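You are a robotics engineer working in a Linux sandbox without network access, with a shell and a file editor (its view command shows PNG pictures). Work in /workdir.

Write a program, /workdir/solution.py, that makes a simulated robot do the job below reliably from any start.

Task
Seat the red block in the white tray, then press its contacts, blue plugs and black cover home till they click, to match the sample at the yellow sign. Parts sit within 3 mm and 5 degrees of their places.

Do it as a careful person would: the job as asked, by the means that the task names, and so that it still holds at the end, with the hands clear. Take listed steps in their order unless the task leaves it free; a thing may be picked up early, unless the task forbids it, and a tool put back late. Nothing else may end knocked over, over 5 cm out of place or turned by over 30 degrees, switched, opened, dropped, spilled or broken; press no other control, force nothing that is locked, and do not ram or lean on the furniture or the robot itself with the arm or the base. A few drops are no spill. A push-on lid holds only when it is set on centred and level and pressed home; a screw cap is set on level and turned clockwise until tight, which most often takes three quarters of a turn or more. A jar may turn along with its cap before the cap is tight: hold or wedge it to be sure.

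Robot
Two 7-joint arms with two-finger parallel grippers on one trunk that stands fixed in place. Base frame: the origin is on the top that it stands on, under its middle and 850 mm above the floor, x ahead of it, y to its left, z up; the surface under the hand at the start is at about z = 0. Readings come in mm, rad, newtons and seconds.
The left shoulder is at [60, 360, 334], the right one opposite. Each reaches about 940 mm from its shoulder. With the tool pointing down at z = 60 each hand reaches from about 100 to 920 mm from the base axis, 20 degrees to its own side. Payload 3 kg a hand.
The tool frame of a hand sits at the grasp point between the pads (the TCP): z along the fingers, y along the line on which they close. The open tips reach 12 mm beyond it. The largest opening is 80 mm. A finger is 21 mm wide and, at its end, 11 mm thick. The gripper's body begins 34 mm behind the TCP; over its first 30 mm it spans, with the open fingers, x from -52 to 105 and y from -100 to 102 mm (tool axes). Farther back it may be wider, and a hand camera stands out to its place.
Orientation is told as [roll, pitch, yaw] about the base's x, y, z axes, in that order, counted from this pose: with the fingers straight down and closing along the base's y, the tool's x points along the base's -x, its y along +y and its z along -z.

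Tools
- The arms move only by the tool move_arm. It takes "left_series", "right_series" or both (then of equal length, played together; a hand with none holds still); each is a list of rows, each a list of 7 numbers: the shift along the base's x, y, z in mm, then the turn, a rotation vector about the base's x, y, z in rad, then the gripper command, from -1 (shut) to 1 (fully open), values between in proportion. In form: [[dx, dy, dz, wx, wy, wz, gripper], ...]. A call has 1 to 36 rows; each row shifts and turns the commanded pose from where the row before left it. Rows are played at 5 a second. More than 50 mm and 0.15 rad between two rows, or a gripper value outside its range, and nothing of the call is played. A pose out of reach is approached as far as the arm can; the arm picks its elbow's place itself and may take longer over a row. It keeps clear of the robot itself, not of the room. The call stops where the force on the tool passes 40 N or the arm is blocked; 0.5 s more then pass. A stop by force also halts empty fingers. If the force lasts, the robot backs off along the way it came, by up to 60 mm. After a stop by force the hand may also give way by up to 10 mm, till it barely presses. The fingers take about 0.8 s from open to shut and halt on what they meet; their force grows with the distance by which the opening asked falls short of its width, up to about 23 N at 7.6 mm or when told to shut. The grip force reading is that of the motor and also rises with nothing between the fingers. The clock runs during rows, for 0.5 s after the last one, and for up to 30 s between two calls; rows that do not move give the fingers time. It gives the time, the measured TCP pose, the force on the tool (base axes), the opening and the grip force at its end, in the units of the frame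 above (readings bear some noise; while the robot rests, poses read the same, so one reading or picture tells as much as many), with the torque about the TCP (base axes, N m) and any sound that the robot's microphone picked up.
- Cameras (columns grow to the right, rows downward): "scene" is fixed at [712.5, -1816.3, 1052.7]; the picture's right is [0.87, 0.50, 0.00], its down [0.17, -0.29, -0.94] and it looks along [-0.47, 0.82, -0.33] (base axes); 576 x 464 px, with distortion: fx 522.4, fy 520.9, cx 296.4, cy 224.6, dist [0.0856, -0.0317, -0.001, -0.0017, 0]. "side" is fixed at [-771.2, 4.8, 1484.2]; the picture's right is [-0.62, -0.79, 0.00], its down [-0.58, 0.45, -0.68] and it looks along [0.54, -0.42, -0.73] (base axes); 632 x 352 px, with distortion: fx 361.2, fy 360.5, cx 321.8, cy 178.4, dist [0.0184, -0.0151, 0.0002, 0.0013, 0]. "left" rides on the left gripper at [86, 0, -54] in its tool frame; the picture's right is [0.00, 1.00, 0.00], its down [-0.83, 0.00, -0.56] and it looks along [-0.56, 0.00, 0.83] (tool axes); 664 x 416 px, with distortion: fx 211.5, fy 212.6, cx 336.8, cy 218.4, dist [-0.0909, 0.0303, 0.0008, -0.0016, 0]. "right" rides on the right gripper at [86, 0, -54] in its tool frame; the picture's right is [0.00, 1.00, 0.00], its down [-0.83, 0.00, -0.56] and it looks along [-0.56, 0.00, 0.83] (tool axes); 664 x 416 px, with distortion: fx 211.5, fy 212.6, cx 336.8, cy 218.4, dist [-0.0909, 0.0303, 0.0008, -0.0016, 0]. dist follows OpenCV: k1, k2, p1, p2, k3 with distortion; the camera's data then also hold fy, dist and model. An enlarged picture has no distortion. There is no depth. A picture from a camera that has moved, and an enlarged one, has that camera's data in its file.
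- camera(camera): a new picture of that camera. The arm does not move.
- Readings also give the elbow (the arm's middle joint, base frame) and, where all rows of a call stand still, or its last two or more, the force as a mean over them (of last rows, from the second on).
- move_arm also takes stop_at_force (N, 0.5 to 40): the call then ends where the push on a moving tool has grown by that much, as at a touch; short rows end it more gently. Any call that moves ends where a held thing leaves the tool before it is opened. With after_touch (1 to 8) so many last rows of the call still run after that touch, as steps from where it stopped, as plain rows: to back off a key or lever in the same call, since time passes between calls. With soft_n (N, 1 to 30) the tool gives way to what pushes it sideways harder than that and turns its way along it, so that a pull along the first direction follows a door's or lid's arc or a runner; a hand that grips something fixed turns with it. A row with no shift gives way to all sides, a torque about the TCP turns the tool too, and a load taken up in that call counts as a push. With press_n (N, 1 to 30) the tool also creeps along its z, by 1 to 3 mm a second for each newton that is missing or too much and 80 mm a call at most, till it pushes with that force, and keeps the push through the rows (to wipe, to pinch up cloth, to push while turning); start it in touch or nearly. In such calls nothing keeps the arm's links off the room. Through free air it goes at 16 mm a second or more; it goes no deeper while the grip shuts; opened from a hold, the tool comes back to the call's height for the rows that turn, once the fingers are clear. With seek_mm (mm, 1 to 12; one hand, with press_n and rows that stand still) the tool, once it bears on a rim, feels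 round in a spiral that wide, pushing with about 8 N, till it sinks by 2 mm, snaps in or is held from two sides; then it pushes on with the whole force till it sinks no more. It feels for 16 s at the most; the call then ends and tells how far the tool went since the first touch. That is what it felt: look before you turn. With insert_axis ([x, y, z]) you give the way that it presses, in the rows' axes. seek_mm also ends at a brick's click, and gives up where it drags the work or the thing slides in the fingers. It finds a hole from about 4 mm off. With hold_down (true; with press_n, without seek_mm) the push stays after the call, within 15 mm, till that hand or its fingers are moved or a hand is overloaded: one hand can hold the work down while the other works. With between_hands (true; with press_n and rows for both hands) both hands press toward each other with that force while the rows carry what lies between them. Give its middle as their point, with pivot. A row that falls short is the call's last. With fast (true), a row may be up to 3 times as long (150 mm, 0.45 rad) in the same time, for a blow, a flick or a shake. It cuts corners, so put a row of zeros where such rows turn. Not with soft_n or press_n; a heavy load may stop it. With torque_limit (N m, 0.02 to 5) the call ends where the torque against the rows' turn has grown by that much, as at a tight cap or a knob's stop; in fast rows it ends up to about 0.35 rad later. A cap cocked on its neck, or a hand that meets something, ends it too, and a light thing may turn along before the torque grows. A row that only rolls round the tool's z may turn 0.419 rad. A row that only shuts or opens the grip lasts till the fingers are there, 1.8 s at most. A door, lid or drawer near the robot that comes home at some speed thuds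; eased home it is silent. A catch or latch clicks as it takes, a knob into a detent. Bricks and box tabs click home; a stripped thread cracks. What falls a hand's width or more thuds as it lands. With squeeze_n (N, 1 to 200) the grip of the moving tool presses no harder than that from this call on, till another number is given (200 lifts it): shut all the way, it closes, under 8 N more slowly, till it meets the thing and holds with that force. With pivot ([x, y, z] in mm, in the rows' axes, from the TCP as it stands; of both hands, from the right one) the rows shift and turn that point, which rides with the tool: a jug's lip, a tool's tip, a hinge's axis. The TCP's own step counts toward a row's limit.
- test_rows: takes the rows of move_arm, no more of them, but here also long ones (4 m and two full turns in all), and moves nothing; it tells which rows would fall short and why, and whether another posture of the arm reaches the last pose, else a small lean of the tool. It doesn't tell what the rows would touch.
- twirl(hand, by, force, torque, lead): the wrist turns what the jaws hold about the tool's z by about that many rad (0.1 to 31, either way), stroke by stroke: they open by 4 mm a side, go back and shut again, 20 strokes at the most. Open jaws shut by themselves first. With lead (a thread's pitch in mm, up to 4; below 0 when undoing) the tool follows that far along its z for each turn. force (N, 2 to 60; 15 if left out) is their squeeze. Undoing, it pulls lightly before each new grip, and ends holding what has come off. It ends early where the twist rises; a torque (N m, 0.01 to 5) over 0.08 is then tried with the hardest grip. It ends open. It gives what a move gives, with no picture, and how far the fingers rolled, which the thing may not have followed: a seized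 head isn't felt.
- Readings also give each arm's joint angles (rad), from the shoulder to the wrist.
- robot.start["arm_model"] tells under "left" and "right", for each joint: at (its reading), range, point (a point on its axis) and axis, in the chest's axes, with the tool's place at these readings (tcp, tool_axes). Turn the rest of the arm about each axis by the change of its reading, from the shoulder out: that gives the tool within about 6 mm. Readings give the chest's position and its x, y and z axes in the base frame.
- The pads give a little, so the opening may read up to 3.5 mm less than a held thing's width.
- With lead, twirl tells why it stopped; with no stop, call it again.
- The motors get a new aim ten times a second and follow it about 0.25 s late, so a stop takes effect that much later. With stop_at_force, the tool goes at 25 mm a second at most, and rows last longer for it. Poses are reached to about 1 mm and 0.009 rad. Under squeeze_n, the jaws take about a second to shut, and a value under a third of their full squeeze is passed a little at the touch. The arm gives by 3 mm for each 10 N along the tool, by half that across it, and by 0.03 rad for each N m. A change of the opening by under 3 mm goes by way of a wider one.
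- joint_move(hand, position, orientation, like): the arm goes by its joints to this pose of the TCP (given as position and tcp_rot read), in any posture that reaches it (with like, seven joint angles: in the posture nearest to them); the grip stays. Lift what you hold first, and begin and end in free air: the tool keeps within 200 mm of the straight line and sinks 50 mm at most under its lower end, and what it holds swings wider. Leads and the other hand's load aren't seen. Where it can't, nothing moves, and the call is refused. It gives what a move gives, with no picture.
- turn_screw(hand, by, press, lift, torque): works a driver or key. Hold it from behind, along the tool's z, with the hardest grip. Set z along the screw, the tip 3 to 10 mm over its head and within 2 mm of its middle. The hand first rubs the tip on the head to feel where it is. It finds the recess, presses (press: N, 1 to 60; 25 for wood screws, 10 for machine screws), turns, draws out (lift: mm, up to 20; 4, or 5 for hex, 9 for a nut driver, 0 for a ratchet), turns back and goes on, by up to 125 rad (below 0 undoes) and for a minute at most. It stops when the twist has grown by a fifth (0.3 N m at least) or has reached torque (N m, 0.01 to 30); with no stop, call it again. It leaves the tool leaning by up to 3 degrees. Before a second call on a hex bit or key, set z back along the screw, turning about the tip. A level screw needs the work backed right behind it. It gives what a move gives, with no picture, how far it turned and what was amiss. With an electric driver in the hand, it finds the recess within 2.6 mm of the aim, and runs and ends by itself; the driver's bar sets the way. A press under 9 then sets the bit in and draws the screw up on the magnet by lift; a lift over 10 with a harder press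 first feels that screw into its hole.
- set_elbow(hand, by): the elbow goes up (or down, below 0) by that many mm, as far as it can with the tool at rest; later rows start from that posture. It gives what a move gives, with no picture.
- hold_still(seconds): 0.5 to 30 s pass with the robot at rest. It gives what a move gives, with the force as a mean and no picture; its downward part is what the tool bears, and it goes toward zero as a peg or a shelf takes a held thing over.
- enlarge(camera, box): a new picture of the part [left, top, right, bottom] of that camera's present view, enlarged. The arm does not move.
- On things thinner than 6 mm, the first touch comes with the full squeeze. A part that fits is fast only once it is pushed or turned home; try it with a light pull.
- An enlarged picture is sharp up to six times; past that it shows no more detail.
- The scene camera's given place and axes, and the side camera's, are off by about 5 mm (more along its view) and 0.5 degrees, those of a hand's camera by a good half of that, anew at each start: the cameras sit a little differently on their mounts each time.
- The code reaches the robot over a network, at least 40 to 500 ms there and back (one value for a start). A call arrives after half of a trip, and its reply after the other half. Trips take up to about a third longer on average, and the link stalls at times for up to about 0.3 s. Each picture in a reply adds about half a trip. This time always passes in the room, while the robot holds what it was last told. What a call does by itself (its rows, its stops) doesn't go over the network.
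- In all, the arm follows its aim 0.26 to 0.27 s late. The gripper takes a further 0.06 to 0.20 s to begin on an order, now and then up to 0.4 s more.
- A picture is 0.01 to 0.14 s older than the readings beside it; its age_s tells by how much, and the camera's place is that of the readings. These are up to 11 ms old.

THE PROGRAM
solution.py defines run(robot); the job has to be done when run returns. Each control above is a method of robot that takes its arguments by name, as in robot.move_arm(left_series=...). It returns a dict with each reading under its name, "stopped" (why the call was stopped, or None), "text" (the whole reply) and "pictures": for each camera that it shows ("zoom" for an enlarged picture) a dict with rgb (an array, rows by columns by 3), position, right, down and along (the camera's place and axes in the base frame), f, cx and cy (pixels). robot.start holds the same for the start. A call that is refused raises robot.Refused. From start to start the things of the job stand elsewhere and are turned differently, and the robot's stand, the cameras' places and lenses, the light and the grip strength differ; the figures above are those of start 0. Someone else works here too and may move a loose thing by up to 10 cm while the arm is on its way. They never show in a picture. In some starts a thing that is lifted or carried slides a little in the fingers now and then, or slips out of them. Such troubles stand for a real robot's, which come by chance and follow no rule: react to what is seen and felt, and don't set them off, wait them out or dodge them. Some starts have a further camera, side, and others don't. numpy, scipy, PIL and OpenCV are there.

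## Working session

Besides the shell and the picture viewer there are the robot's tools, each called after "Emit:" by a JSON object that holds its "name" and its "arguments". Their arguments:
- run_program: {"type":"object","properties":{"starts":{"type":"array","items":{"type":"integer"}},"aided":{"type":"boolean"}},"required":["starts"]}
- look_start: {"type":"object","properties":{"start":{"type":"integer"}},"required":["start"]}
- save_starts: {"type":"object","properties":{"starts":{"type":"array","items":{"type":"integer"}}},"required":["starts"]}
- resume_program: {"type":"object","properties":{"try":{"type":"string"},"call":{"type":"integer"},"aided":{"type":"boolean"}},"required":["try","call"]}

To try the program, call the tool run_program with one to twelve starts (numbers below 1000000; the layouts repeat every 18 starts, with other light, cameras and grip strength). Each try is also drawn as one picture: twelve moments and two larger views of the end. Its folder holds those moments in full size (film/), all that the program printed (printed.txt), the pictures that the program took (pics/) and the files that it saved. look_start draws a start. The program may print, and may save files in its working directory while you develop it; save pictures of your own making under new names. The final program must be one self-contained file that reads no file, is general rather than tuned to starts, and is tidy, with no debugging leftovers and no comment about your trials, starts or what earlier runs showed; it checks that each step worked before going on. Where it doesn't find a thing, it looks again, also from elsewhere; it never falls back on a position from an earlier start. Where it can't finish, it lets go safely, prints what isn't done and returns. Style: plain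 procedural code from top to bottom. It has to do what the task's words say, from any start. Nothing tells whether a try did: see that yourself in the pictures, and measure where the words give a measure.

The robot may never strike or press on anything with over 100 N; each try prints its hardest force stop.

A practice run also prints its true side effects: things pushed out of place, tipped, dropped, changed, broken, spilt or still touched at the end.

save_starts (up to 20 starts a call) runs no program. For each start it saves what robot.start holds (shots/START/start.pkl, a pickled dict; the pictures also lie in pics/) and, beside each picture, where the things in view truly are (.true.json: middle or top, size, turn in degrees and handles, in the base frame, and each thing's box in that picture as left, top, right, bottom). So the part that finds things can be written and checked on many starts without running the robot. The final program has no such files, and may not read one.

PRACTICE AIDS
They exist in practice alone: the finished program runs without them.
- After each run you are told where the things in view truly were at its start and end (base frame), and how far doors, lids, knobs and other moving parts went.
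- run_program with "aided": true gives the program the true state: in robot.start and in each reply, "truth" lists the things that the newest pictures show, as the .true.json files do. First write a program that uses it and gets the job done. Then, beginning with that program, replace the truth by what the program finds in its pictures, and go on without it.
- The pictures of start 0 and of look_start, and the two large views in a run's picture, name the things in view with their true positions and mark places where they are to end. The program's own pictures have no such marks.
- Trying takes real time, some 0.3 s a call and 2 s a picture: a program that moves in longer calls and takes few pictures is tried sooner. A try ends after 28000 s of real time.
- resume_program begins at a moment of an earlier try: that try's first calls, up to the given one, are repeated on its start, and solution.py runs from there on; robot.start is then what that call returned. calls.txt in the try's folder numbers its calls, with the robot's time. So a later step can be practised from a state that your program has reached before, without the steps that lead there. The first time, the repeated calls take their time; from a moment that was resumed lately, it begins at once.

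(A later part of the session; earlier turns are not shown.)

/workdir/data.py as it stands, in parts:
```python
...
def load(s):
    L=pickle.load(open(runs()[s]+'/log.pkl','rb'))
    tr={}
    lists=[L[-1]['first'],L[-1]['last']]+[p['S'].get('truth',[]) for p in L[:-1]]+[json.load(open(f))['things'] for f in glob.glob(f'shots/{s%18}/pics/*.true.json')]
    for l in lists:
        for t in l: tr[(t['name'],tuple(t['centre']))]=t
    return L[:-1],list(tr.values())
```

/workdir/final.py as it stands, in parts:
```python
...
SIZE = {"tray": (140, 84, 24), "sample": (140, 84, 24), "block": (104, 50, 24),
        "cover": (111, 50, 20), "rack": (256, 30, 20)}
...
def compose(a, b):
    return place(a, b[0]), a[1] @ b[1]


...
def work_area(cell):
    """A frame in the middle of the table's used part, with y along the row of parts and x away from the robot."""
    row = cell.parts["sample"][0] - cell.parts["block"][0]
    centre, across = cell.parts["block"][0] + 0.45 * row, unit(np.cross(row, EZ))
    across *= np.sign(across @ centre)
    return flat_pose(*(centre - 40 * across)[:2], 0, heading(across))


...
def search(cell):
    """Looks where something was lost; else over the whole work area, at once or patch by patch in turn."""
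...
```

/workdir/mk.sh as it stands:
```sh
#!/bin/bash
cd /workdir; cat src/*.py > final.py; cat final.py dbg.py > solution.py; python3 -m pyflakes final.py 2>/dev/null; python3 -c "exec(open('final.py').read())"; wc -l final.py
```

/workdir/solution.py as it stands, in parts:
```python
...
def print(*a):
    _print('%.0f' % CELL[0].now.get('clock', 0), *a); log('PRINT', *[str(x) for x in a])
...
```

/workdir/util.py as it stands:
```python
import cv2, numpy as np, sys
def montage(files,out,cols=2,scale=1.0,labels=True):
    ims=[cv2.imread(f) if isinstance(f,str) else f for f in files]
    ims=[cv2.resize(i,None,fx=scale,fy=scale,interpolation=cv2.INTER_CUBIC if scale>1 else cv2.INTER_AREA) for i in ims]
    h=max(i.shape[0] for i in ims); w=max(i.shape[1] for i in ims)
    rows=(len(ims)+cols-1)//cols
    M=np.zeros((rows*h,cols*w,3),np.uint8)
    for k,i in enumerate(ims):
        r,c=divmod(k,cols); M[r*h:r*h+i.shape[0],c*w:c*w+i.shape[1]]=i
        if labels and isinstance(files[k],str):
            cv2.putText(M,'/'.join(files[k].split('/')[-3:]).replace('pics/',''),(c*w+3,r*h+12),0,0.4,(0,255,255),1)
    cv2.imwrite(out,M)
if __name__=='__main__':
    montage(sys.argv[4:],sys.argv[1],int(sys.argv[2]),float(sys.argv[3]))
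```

Emit:
{"name": "run_program", "arguments": {"starts": [9000,9002,9003,9004,9007,9009,9011,9013,9015,9017], "aided": true}}

```text
start 9000: the program ran to its end; ended at 500 s after 295 calls; force stops 0; side effects: none; picture: runs/049_start9000/film.png
truly, at the start (base frame, mm): white tray middle [415.0, 71.0, 12.0], turned -27.0 degrees; red block middle [563.0, -60.0, 12.0], turned -141.0 degrees; silver contact middle [505.0, -178.0, 21.0], turned 174.0 degrees; gold contact middle [323.0, -94.0, 21.0], turned 111.0 degrees; silver contact middle [414.0, -81.0, 25.0], turned 135.0 degrees; blue plug middle [254.0, 2.0, 19.0], turned -114.0 degrees; silver contact middle [478.0, -161.0, 21.0], turned 143.0 degrees; silver contact middle [401.0, -129.0, 21.0], turned 100.0 degrees; black cover middle [306.0, 226.0, 10.0], turned -55.0 degrees; hopper lid middle [539.0, -470.0, 140.0], turned to -0.0 degrees (shut 0.0, open 112.0); contact rack middle [357.0, -25.0, 10.0], turned 135.0 degrees; backlight button middle [653.0, -455.0, 34.0], slid to -0.0 (shut 0.0, open 4.0)
truly, at the end (base frame, mm): white tray middle [415.0, 71.0, 12.0], turned -27.0 degrees; red block middle [415.0, 71.0, 27.0], turned -27.0 degrees; silver contact middle [421.0, 54.0, 44.0], turned -152.0 degrees; gold contact middle [398.0, 65.0, 44.0], turned 127.0 degrees; silver contact middle [432.0, 77.0, 44.0], turned 108.0 degrees; blue plug middle [443.0, 43.0, 42.0], turned -91.0 degrees; blue plug middle [387.0, 99.0, 42.0], turned 52.0 degrees; silver contact middle [376.0, 77.0, 44.0], turned 179.0 degrees; silver contact middle [409.0, 88.0, 44.0], turned 104.0 degrees; gold contact middle [454.0, 65.0, 44.0], turned -16.0 degrees; black cover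 middle [415.0, 71.0, 40.0], turned -27.0 degrees; hopper lid middle [539.0, -470.0, 140.0], turned to -0.0 degrees (shut 0.0, open 112.0); backlight button middle [653.0, -455.0, 34.0], slid to -0.0 (shut 0.0, open 4.0)
truly, parts that move: hopper lid turns from 0 (shut) to 112 (open) degrees: -0 at the start, -0 to -0 on the way, -0 at the end; backlight button slides from 0 (shut) to 4 (open) mm: -0 at the start, -0 to -0 on the way, -0 at the end
500 Done.
real 902 cpu 139 pics 68 clicks 9

start 9002: the program ran to its end; ended at 540 s after 284 calls; force stops 0; side effects: none; picture: runs/049_start9002/film.png
truly, at the start (base frame, mm): white tray middle [450.0, 45.0, 12.0], turned -54.0 degrees; red block middle [592.0, -177.0, 12.0], turned -95.0 degrees; silver contact middle [528.0, -90.0, 21.0], turned -160.0 degrees; silver contact middle [447.0, -168.0, 21.0], turned -50.0 degrees; silver contact middle [407.0, -145.0, 21.0], turned -12.0 degrees; black cover middle [336.0, 127.0, 10.0], turned -133.0 degrees; hopper lid middle [539.0, -470.0, 140.0], turned to -0.0 degrees (shut 0.0, open 112.0); backlight button middle [653.0, -455.0, 34.0], slid to -0.0 (shut 0.0, open 4.0); contact rack middle [357.0, -25.0, 10.0], turned 135.0 degrees
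truly, at the end (base frame, mm): white tray middle [450.0, 45.0, 12.0], turned -54.0 degrees; red block middle [450.0, 45.0, 27.0], turned -54.0 degrees; silver contact middle [447.0, 28.0, 44.0], turned -125.0 degrees; gold contact middle [482.0, 22.0, 44.0], turned -130.0 degrees; silver contact middle [418.0, 68.0, 44.0], turned 33.0 degrees; blue plug middle [462.0, 7.0, 42.0], turned -178.0 degrees; blue plug middle [438.0, 83.0, 42.0], turned -107.0 degrees; silver contact middle [467.0, 42.0, 44.0], turned 2.0 degrees; silver contact middle [453.0, 63.0, 44.0], turned -51.0 degrees; gold contact middle [432.0, 48.0, 44.0], turned -116.0 degrees; black cover middle [450.0, 45.0, 40.0], turned -54.0 degrees; hopper lid middle [539.0, -470.0, 140.0], turned to -0.0 degrees (shut 0.0, open 112.0); backlight button middle [653.0, -455.0, 34.0], slid to -0.0 (shut 0.0, open 4.0)
truly, parts that move: hopper lid turns from 0 (shut) to 112 (open) degrees: -0 at the start, -0 to -0 on the way, -0 at the end; backlight button slides from 0 (shut) to 4 (open) mm: -0 at the start, -0 to -0 on the way, -0 at the end
178 moving the cover aside: it is no longer where it was
540 Done.
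real 961 cpu 144 pics 67 clicks 9

start 9003: the program ran to its end; ended at 466 s after 284 calls; force stops 0; side effects: none; picture: runs/049_start9003/film.png
truly, at the start (base frame, mm): white tray middle [448.0, 63.0, 12.0], turned 141.0 degrees; red block middle [569.0, -93.0, 12.0], turned 81.0 degrees; silver contact middle [371.0, -142.0, 21.0], turned 174.0 degrees; gold contact middle [504.0, -35.0, 21.0], turned -54.0 degrees; silver contact middle [454.0, -44.0, 21.0], turned -135.0 degrees; blue plug middle [290.0, 56.0, 19.0], turned -87.0 degrees; blue plug middle [333.0, 198.0, 19.0], turned 163.0 degrees; silver contact middle [407.0, -162.0, 21.0], turned 88.0 degrees; gold contact middle [373.0, -80.0, 24.0], turned -155.0 degrees; black cover middle [348.0, 129.0, 10.0], turned -135.0 degrees; contact rack middle [397.0, -72.0, 10.0], turned 138.0 degrees; hopper lid middle [539.0, -470.0, 140.0], turned to -0.0 degrees (shut 0.0, open 112.0)
truly, at the end (base frame, mm): white tray middle [448.0, 63.0, 12.0], turned 141.0 degrees; red block middle [448.0, 64.0, 27.0], turned 141.0 degrees; silver contact middle [431.0, 62.0, 44.0], turned -120.0 degrees; gold contact middle [411.0, 78.0, 44.0], turned 2.0 degrees; silver contact middle [485.0, 50.0, 44.0], turned -129.0 degrees; blue plug middle [427.0, 97.0, 42.0], turned -140.0 degrees; blue plug middle [470.0, 31.0, 42.0], turned 121.0 degrees; silver contact middle [450.0, 46.0, 44.0], turned 34.0 degrees; silver contact middle [446.0, 82.0, 44.0], turned -124.0 degrees; gold contact middle [466.0, 66.0, 44.0], turned -64.0 degrees; black cover middle [448.0, 64.0, 40.0], turned -39.0 degrees; hopper lid middle [539.0, -470.0, 140.0], turned to -0.0 degrees (shut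 0.0, open 112.0); backlight button middle [653.0, -455.0, 34.0], slid to -0.0 (shut 0.0, open 4.0)
truly, parts that move: hopper lid turns from 0 (shut) to 112 (open) degrees: -0 at the start, -0 to -0 on the way, -0 at the end; backlight button slides from 0 (shut) to 4 (open) mm: -0 at the start, -0 to -0 on the way, -0 at the end
466 Done.
real 903 cpu 139 pics 65 clicks 9

start 9004: the program ran to its end; ended at 572 s after 313 calls; force stops 0; side effects: none; picture: runs/049_start9004/film.png
truly, at the start (base frame, mm): white tray middle [350.0, -232.0, 12.0], turned 167.0 degrees; red block middle [346.0, -447.0, 12.0], turned 77.0 degrees; silver contact middle [250.0, -343.0, 21.0], turned -62.0 degrees; silver contact middle [394.0, -351.0, 21.0], turned -26.0 degrees; silver contact middle [183.0, -163.0, 6.0], turned -94.0 degrees; gold contact middle [267.0, -115.0, 21.0], turned 86.0 degrees; black cover middle [362.0, -63.0, 10.0], turned 27.0 degrees; hopper lid middle [49.0, -613.0, 140.0], turned to -0.0 degrees (shut 0.0, open 112.0)
truly, at the end (base frame, mm): white tray middle [350.0, -233.0, 12.0], turned 167.0 degrees; red block middle [350.0, -233.0, 27.0], turned 167.0 degrees; silver contact middle [389.0, -229.0, 44.0], turned -15.0 degrees; gold contact middle [365.0, -224.0, 44.0], turned 105.0 degrees; silver contact middle [341.0, -218.0, 44.0], turned 6.0 degrees; blue plug middle [316.0, -213.0, 42.0], turned 99.0 degrees; blue plug middle [384.0, -254.0, 42.0], turned 108.0 degrees; silver contact middle [359.0, -248.0, 44.0], turned 158.0 degrees; silver contact middle [335.0, -243.0, 44.0], turned -92.0 degrees; gold contact middle [311.0, -237.0, 44.0], turned 82.0 degrees; black cover middle [350.0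, -233.0, 40.0], turned -12.0 degrees; hand press ram middle [470.0, 820.0, 153.0], slid to 0.0 (shut 0.0, open 22.0)
truly, parts that move: hopper lid turns from 0 (shut) to 112 (open) degrees: -0 at the start, -0 to -0 on the way, -0 at the end; steel stud slides from 0 (shut) to 6 (open) mm: 0 at the start, 0 to 0 on the way, 0 at the end; hand press ram slides from 0 (shut) to 22 (open) mm: 0 at the start, 0 to 0 on the way, 0 at the end
140 block: it slipped out of the fingers
572 Done.
real 1051 cpu 154 pics 71 clicks 9

start 9007: the program ran to its end; ended at 486 s after 285 calls; force stops 0; side effects: none; picture: runs/049_start9007/film.png
truly, at the start (base frame, mm): white tray middle [524.0, -23.0, 12.0], turned 122.0 degrees; red block middle [635.0, -147.0, 12.0], turned 13.0 degrees; silver contact middle [459.0, -191.0, 21.0], turned -90.0 degrees; gold contact middle [441.0, -60.0, 21.0], turned -73.0 degrees; silver contact middle [483.0, -95.0, 21.0], turned 18.0 degrees; blue plug middle [232.0, 10.0, 19.0], turned 96.0 degrees; blue plug middle [378.0, 50.0, 19.0], turned -143.0 degrees; silver contact middle [406.0, -139.0, 21.0], turned 75.0 degrees; silver contact middle [284.0, -91.0, 21.0], turned -110.0 degrees; gold contact middle [328.0, -57.0, 21.0], turned 160.0 degrees; black cover middle [355.0, 130.0, 10.0], turned 75.0 degrees; hopper lid middle [574.0, -505.0, 140.0], turned to -0.0 degrees (shut 0.0, open 112.0); backlight button middle [688.0, -490.0, 34.0], slid to -0.0 (shut 0.0, open 4.0); bent pin middle [455.0, -592.0, 110.0], turned 45.0 degrees; straight pin middle [486.0, -607.0, 110.0], turned 21.0 degrees; straight pin middle [466.0, -607.0, 110.0], turned 72.0 degrees
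truly, at the end (base frame, mm): white tray middle [524.0, -23.0, 12.0], turned 122.0 degrees; red block middle [525.0, -22.0, 27.0], turned 122.0 degrees; silver contact middle [507.0, -18.0, 44.0], turned -72.0 degrees; gold contact middle [542.0, -26.0, 44.0], turned -11.0 degrees; silver contact middle [555.0, -47.0, 44.0], turned 19.0 degrees; blue plug middle [515.0, 16.0, 42.0], turned 88.0 degrees; blue plug middle [534.0, -60.0, 42.0], turned -153.0 degrees; silver contact middle [521.0, -39.0, 44.0], turned -27.0 degrees; silver contact middle [528.0, -5.0, 44.0], turned -107.0 degrees; gold contact middle [494.0, 3.0, 44.0], turned -158.0 degrees; black cover middle [525.0, -22.0, 40.0], turned 123.0 degrees; hopper lid middle [574.0, -505.0, 140.0], turned to -0.0 degrees (shut 0.0, open 112.0); backlight button middle [688.0, -490.0, 34.0], slid to -0.0 (shut 0.0, open 4.0)
truly, parts that move: hopper lid turns from 0 (shut) to 112 (open) degrees: -0 at the start, -0 to -0 on the way, -0 at the end; backlight button slides from 0 (shut) to 4 (open) mm: -0 at the start, -0 to -0 on the way, -0 at the end
486 Done.
real 906 cpu 130 pics 66 clicks 9

start 9009: the program ran to its end; ended at 440 s after 279 calls; force stops 0; side effects: none; picture: runs/049_start9009/film.png
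truly, at the start (base frame, mm): white tray middle [469.0, 75.0, 12.0], turned 146.0 degrees; red block middle [571.0, -37.0, 12.0], turned -136.0 degrees; silver contact middle [408.0, -139.0, 21.0], turned -84.0 degrees; gold contact middle [382.0, -67.0, 21.0], turned 33.0 degrees; silver contact middle [452.0, -119.0, 21.0], turned 159.0 degrees; silver contact middle [406.0, -93.0, 21.0], turned 111.0 degrees; silver contact middle [330.0, -94.0, 21.0], turned 50.0 degrees; gold contact middle [347.0, 123.0, 21.0], turned -62.0 degrees; black cover middle [383.0, 217.0, 10.0], turned -46.0 degrees; hopper lid middle [574.0, -434.0, 140.0], turned to -0.0 degrees (shut 0.0, open 112.0); contact rack middle [392.0, 11.0, 10.0], turned 135.0 degrees; backlight button middle [688.0, -420.0, 34.0], slid to -0.0 (shut 0.0, open 4.0); straight pin middle [466.0, -536.0, 110.0], turned 72.0 degrees; straight pin middle [469.0, -546.0, 110.0], turned -177.0 degrees; straight pin middle [469.0, -549.0, 110.0], turned -180.0 degrees; straight pin middle [459.0, -557.0, 110.0], turned 158.0 degrees
truly, at the end (base frame, mm): white tray middle [469.0, 75.0, 12.0], turned 146.0 degrees; red block middle [468.0, 76.0, 27.0], turned 146.0 degrees; silver contact middle [451.0, 73.0, 44.0], turned -99.0 degrees; gold contact middle [486.0, 79.0, 44.0], turned 165.0 degrees; silver contact middle [507.0, 65.0, 44.0], turned 166.0 degrees; blue plug middle [445.0, 107.0, 42.0], turned 74.0 degrees; blue plug middle [493.0, 44.0, 42.0], turned -79.0 degrees; silver contact middle [465.0, 93.0, 44.0], turned 119.0 degrees; silver contact middle [472.0, 59.0, 44.0], turned -15.0 degrees; gold contact middle [430.0, 87.0, 44.0], turned 69.0 degrees; black cover middle [468.0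, 76.0, 40.0], turned -34.0 degrees; hopper lid middle [574.0, -434.0, 140.0], turned to -0.0 degrees (shut 0.0, open 112.0); backlight button middle [688.0, -420.0, 34.0], slid to -0.0 (shut 0.0, open 4.0)
truly, parts that move: hopper lid turns from 0 (shut) to 112 (open) degrees: -0 at the start, -0 to -0 on the way, -0 at the end; backlight button slides from 0 (shut) to 4 (open) mm: -0 at the start, -0 to -0 on the way, -0 at the end
440 Done.
real 869 cpu 128 pics 65 clicks 9

start 9011: the program ran to its end; ended at 504 s after 281 calls; force stops 0; side effects: none; picture: runs/049_start9011/film.png
truly, at the start (base frame, mm): white tray middle [432.0, 63.0, 12.0], turned -64.0 degrees; red block middle [575.0, -137.0, 12.0], turned -102.0 degrees; silver contact middle [507.0, -75.0, 21.0], turned -33.0 degrees; silver contact middle [310.0, -60.0, 21.0], turned -79.0 degrees; blue plug middle [339.0, 40.0, 19.0], turned -127.0 degrees; blue plug middle [299.0, 198.0, 19.0], turned 34.0 degrees; silver contact middle [391.0, -59.0, 25.0], turned 135.0 degrees; silver contact middle [532.0, -5.0, 21.0], turned -55.0 degrees; black cover middle [345.0, 148.0, 10.0], turned -136.0 degrees; contact rack middle [357.0, -25.0, 10.0], turned 135.0 degrees; hopper lid middle [539.0, -470.0, 140.0], turned to -0.0 degrees (shut 0.0, open 112.0)
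truly, at the end (base frame, mm): white tray middle [432.0, 63.0, 12.0], turned -64.0 degrees; red block middle [432.0, 64.0, 27.0], turned -64.0 degrees; silver contact middle [426.0, 47.0, 44.0], turned -22.0 degrees; gold contact middle [460.0, 35.0, 44.0], turned -94.0 degrees; silver contact middle [438.0, 80.0, 44.0], turned -161.0 degrees; blue plug middle [427.0, 103.0, 42.0], turned -99.0 degrees; blue plug middle [437.0, 24.0, 42.0], turned 14.0 degrees; silver contact middle [404.0, 92.0, 44.0], turned 146.0 degrees; silver contact middle [449.0, 58.0, 44.0], turned -13.0 degrees; gold contact middle [416.0, 69.0, 44.0], turned -65.0 degrees; black cover middle [432.0, 64.0, 40.0], turned -64.0 degrees; hopper lid middle [539.0, -470.0, 140.0], turned to -0.0 degrees (shut 0.0, open 112.0); backlight button middle [653.0, -455.0, 34.0], slid to -0.0 (shut 0.0, open 4.0)
truly, parts that move: hopper lid turns from 0 (shut) to 112 (open) degrees: -0 at the start, -0 to -0 on the way, -0 at the end; backlight button slides from 0 (shut) to 4 (open) mm: -0 at the start, -0 to -0 on the way, -0 at the end
504 Done.
real 908 cpu 135 pics 64 clicks 9

start 9013: the program ran to its end; ended at 455 s after 262 calls; force stops 0; side effects: none; picture: runs/049_start9013/film.png
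truly, at the start (base frame, mm): white tray middle [451.0, 45.0, 12.0], turned -38.0 degrees; red block middle [569.0, -141.0, 12.0], turned 70.0 degrees; silver contact middle [519.0, -75.0, 21.0], turned -153.0 degrees; gold contact middle [329.0, -53.0, 21.0], turned 175.0 degrees; silver contact middle [409.0, -48.0, 25.0], turned -152.0 degrees; blue plug middle [220.0, 20.0, 19.0], turned 12.0 degrees; blue plug middle [284.0, 210.0, 19.0], turned 123.0 degrees; silver contact middle [396.0, -10.0, 21.0], turned 116.0 degrees; silver contact middle [369.0, -65.0, 25.0], turned -27.0 degrees; gold contact middle [401.0, -133.0, 21.0], turned -14.0 degrees; black cover middle [356.0, 139.0, 10.0], turned -127.0 degrees; hopper lid middle [539.0, -470.0, 140.0], turned to -0.0 degrees (shut 0.0, open 112.0); backlight button middle [653.0, -455.0, 34.0], slid to -0.0 (shut 0.0, open 4.0); contact rack middle [357.0, -25.0, 10.0], turned 135.0 degrees
truly, at the end (base frame, mm): white tray middle [451.0, 45.0, 12.0], turned -38.0 degrees; red block middle [450.0, 45.0, 27.0], turned -38.0 degrees; silver contact middle [413.0, 59.0, 44.0], turned -131.0 degrees; gold contact middle [487.0, 32.0, 44.0], turned -77.0 degrees; silver contact middle [448.0, 63.0, 44.0], turned 157.0 degrees; blue plug middle [472.0, 12.0, 42.0], turned 19.0 degrees; blue plug middle [429.0, 78.0, 42.0], turned 114.0 degrees; silver contact middle [452.0, 28.0, 44.0], turned -163.0 degrees; silver contact middle [468.0, 47.0, 44.0], turned -67.0 degrees; gold contact middle [433.0, 43.0, 44.0], turned 98.0 degrees; black cover middle [450.0, 45.0, 40.0], turned -39.0 degrees; hopper lid middle [539.0, -470.0, 140.0], turned to -0.0 degrees (shut 0.0, open 112.0); backlight button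 middle [653.0, -455.0, 34.0], slid to -0.0 (shut 0.0, open 4.0)
truly, parts that move: hopper lid turns from 0 (shut) to 112 (open) degrees: -0 at the start, -0 to -0 on the way, -0 at the end; backlight button slides from 0 (shut) to 4 (open) mm: -0 at the start, -0 to -0 on the way, -0 at the end
455 Done.
real 877 cpu 129 pics 61 clicks 9

start 9015: the program ran to its end; ended at 543 s after 308 calls; force stops 0; side effects: none; picture: runs/049_start9015/film.png
truly, at the start (base frame, mm): white tray middle [456.0, 52.0, 12.0], turned 140.0 degrees; red block middle [578.0, -87.0, 12.0], turned -147.0 degrees; silver contact middle [461.0, -178.0, 21.0], turned -90.0 degrees; silver contact middle [545.0, -36.0, 21.0], turned 41.0 degrees; blue plug middle [319.0, -58.0, 19.0], turned -55.0 degrees; silver contact middle [391.0, -59.0, 25.0], turned 135.0 degrees; silver contact middle [322.0, 98.0, 21.0], turned -61.0 degrees; gold contact middle [483.0, -68.0, 21.0], turned -89.0 degrees; black cover middle [345.0, 172.0, 10.0], turned -59.0 degrees; hopper lid middle [539.0, -470.0, 140.0], turned to -0.0 degrees (shut 0.0, open 112.0); contact rack middle [357.0, -25.0, 10.0], turned 135.0 degrees; backlight button middle [653.0, -455.0, 34.0], slid to -0.0 (shut 0.0, open 4.0); straight pin middle [423.0, -571.0, 110.0], turned 73.0 degrees
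truly, at the end (base frame, mm): white tray middle [456.0, 52.0, 12.0], turned 140.0 degrees; red block middle [456.0, 51.0, 27.0], turned 140.0 degrees; silver contact middle [438.0, 50.0, 44.0], turned -71.0 degrees; gold contact middle [419.0, 66.0, 44.0], turned 107.0 degrees; silver contact middle [454.0, 69.0, 44.0], turned 61.0 degrees; blue plug middle [435.0, 85.0, 42.0], turned -79.0 degrees; blue plug middle [476.0, 18.0, 42.0], turned 140.0 degrees; silver contact middle [493.0, 37.0, 44.0], turned 109.0 degrees; silver contact middle [457.0, 34.0, 44.0], turned -161.0 degrees; gold contact middle [473.0, 53.0, 44.0], turned 5.0 degrees; black cover middle [456.0, 51.0, 40.0], turned -40.0 degrees; hopper lid middle [539.0, -470.0, 140.0], turned to -0.0 degrees (shut 0.0, open 112.0); backlight button middle [653.0, -455.0, 34.0], slid to -0.0 (shut 0.0, open 4.0)
truly, parts that move: hopper lid turns from 0 (shut) to 112 (open) degrees: -0 at the start, -0 to -0 on the way, -0 at the end; backlight button slides from 0 (shut) to 4 (open) mm: -0 at the start, -0 to -0 on the way, -0 at the end
137 block: it slipped out of the fingers
543 Done.
real 925 cpu 136 pics 69 clicks 9

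start 9017: the program ran to its end; ended at 536 s after 289 calls; force stops 0; side effects: none; picture: runs/049_start9017/film.png
truly, at the start (base frame, mm): white tray middle [477.0, -71.0, 12.0], turned 135.0 degrees; red block middle [632.0, -219.0, 12.0], turned -179.0 degrees; silver contact middle [485.0, -210.0, 21.0], turned -84.0 degrees; gold contact middle [386.0, -201.0, 21.0], turned -110.0 degrees; silver contact middle [473.0, -159.0, 21.0], turned 44.0 degrees; silver contact middle [340.0, -159.0, 21.0], turned -148.0 degrees; silver contact middle [421.0, -112.0, 21.0], turned 25.0 degrees; black cover middle [378.0, 21.0, 10.0], turned -146.0 degrees; hopper lid middle [539.0, -540.0, 140.0], turned to -0.0 degrees (shut 0.0, open 112.0); backlight button middle [653.0, -526.0, 34.0], slid to -0.0 (shut 0.0, open 4.0); straight pin middle [451.0, -642.0, 110.0], turned 21.0 degrees; contact rack middle [357.0, -95.0, 10.0], turned 135.0 degrees
truly, at the end (base frame, mm): white tray middle [477.0, -71.0, 12.0], turned 135.0 degrees; red block middle [477.0, -70.0, 27.0], turned 136.0 degrees; silver contact middle [512.0, -88.0, 44.0], turned -109.0 degrees; gold contact middle [494.0, -70.0, 44.0], turned -131.0 degrees; silver contact middle [476.0, -53.0, 44.0], turned 118.0 degrees; blue plug middle [495.0, -105.0, 42.0], turned 49.0 degrees; blue plug middle [459.0, -35.0, 42.0], turned 8.0 degrees; silver contact middle [459.0, -70.0, 44.0], turned -147.0 degrees; silver contact middle [477.0, -88.0, 44.0], turned 56.0 degrees; gold contact middle [441.0, -53.0, 44.0], turned -139.0 degrees; black cover middle [477.0, -70.0, 40.0], turned 136.0 degrees; hopper lid middle [539.0, -540.0, 140.0], turned to -0.0 degrees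 (shut 0.0, open 112.0); backlight button middle [653.0, -526.0, 34.0], slid to -0.0 (shut 0.0, open 4.0)
truly, parts that move: hopper lid turns from 0 (shut) to 112 (open) degrees: -0 at the start, -0 to -0 on the way, -0 at the end; backlight button slides from 0 (shut) to 4 (open) mm: -0 at the start, -0 to -0 on the way, -0 at the end
137 block: it slipped out of the fingers
536 Done.
real 982 cpu 145 pics 67 clicks 9
```

```bash
cd /workdir; echo "leant:"; grep -l leant runs/049*/trace.txt; cat > z7.py <<'E'
from dev import *
import re
for d in sorted(glob.glob('runs/049_*')):
    Q=pickle.load(open(d+'/pics.pkl','rb')); out=[]
    st0=next(p['state'] for p in Q if all(k in p['state']['parts'] for k in ('block','sample'))); A=work_area(SimpleNamespace(parts=st0['parts']))
    for p in Q:
        st=p['state']; l=st['load'].get(st['hand'])
        if l and l['name'] in SIZE: out.append(round((compose(p['tool'],l['pose'])[0]-st['parts']['tray'][0])@A[1][:,0]))
    q=[float(l.split()[-1]) for l in open(d+'/trace.txt') if '  base pic' in l]
    print(d[5:],'outward',out,'base quality first %.2f min %.2f last %.2f'%(q[0],min(q),q[-1]))
E
python3 z7.py; ./mk.sh; diff -r src src_049 && cp final.py solution.py
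python3 - <<'E'
import ast,re
s=open('/workdir/solution.py').read(); t=ast.parse(s)
names=[n.name for n in t.body if isinstance(n,(ast.FunctionDef,ast.ClassDef))]+[x.id for n in t.body if isinstance(n,ast.Assign) for tt in n.targets for x in ast.walk(tt) if isinstance(x,ast.Name)]
print('unused:',[n for n in names if len(re.findall(r'\b'+n+r'\b',s))<2], 'dups',{n for n in names if names.count(n)>1})
print('imports',[ast.unparse(n) for n in t.body if isinstance(n,(ast.Import,ast.ImportFrom))])
print([l for l in s.split('\n') if re.search(r'open\(|truth|pickle|print\(|TODO|debug|trial run|start \d',l)])
print([l.strip() for l in s.split('\n') if '#' in l])
E
```

```text
leant:
049_start9000 outward [-104, 0, 1, 3, -104, 1] base quality first 0.95 min 0.56 last 0.82
049_start9002 outward [-76, -1, -101, 1] base quality first 0.91 min 0.62 last 0.82
049_start9003 outward [-50, 0, 1, -95, 0] base quality first 0.93 min 0.70 last 0.83
049_start9004 outward [9, -1, -2, 14, 1] base quality first 0.95 min 0.63 last 0.86
049_start9007 outward [-73, 1, 0, 0, -9, 1] base quality first 0.94 min 0.74 last 0.86
049_start9009 outward [-102, 0, 0, 0, 2, 0, -103, 0] base quality first 0.93 min 0.70 last 0.82
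049_start9011 outward [-102, -3, -96, -1] base quality first 0.95 min 0.72 last 0.82
049_start9013 outward [-80, 0, -104, -1] base quality first 0.95 min 0.60 last 0.83
049_start9015 outward [-80, 0, -104, -1] base quality first 0.94 min 0.61 last 0.83
049_start9017 outward [-79, 0, -29, 0] base quality first 0.92 min 0.63 last 0.76
1800 final.py
unused: ['run'] dups set()
imports ['import contextlib', 'import heapq', 'import itertools', 'import re', 'from types import SimpleNamespace', 'import cv2', 'import numpy as np', 'from scipy import fft, ndimage', 'from scipy.optimize import least_squares', 'from scipy.spatial.transform import Rotation']
['        print(f"{what}: {trouble}")', '    print("Not done: " + ", ".join(undone) if undone else "Done.")']
['# The parts, each in its own frame: origin under its middle, yellow key dot towards -x, -y.', '# ---------------------------------------------------------------- geometry', '# ---------------------------------------------------------------- pictures', '# ---------------------------------------------------------------- edge models', '# ---------------------------------------------------------------- finding things', '# ---------------------------------------------------------------- moving', '# ---------------------------------------------------------------- looking', '# ---------------------------------------------------------------- picking up', '# ---------------------------------------------------------------- assembling', '# ---------------------------------------------------------------- the job', '# the robot and its cameras', '# what has been seen', '# what has been attempted', '# how far the job has come']
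```

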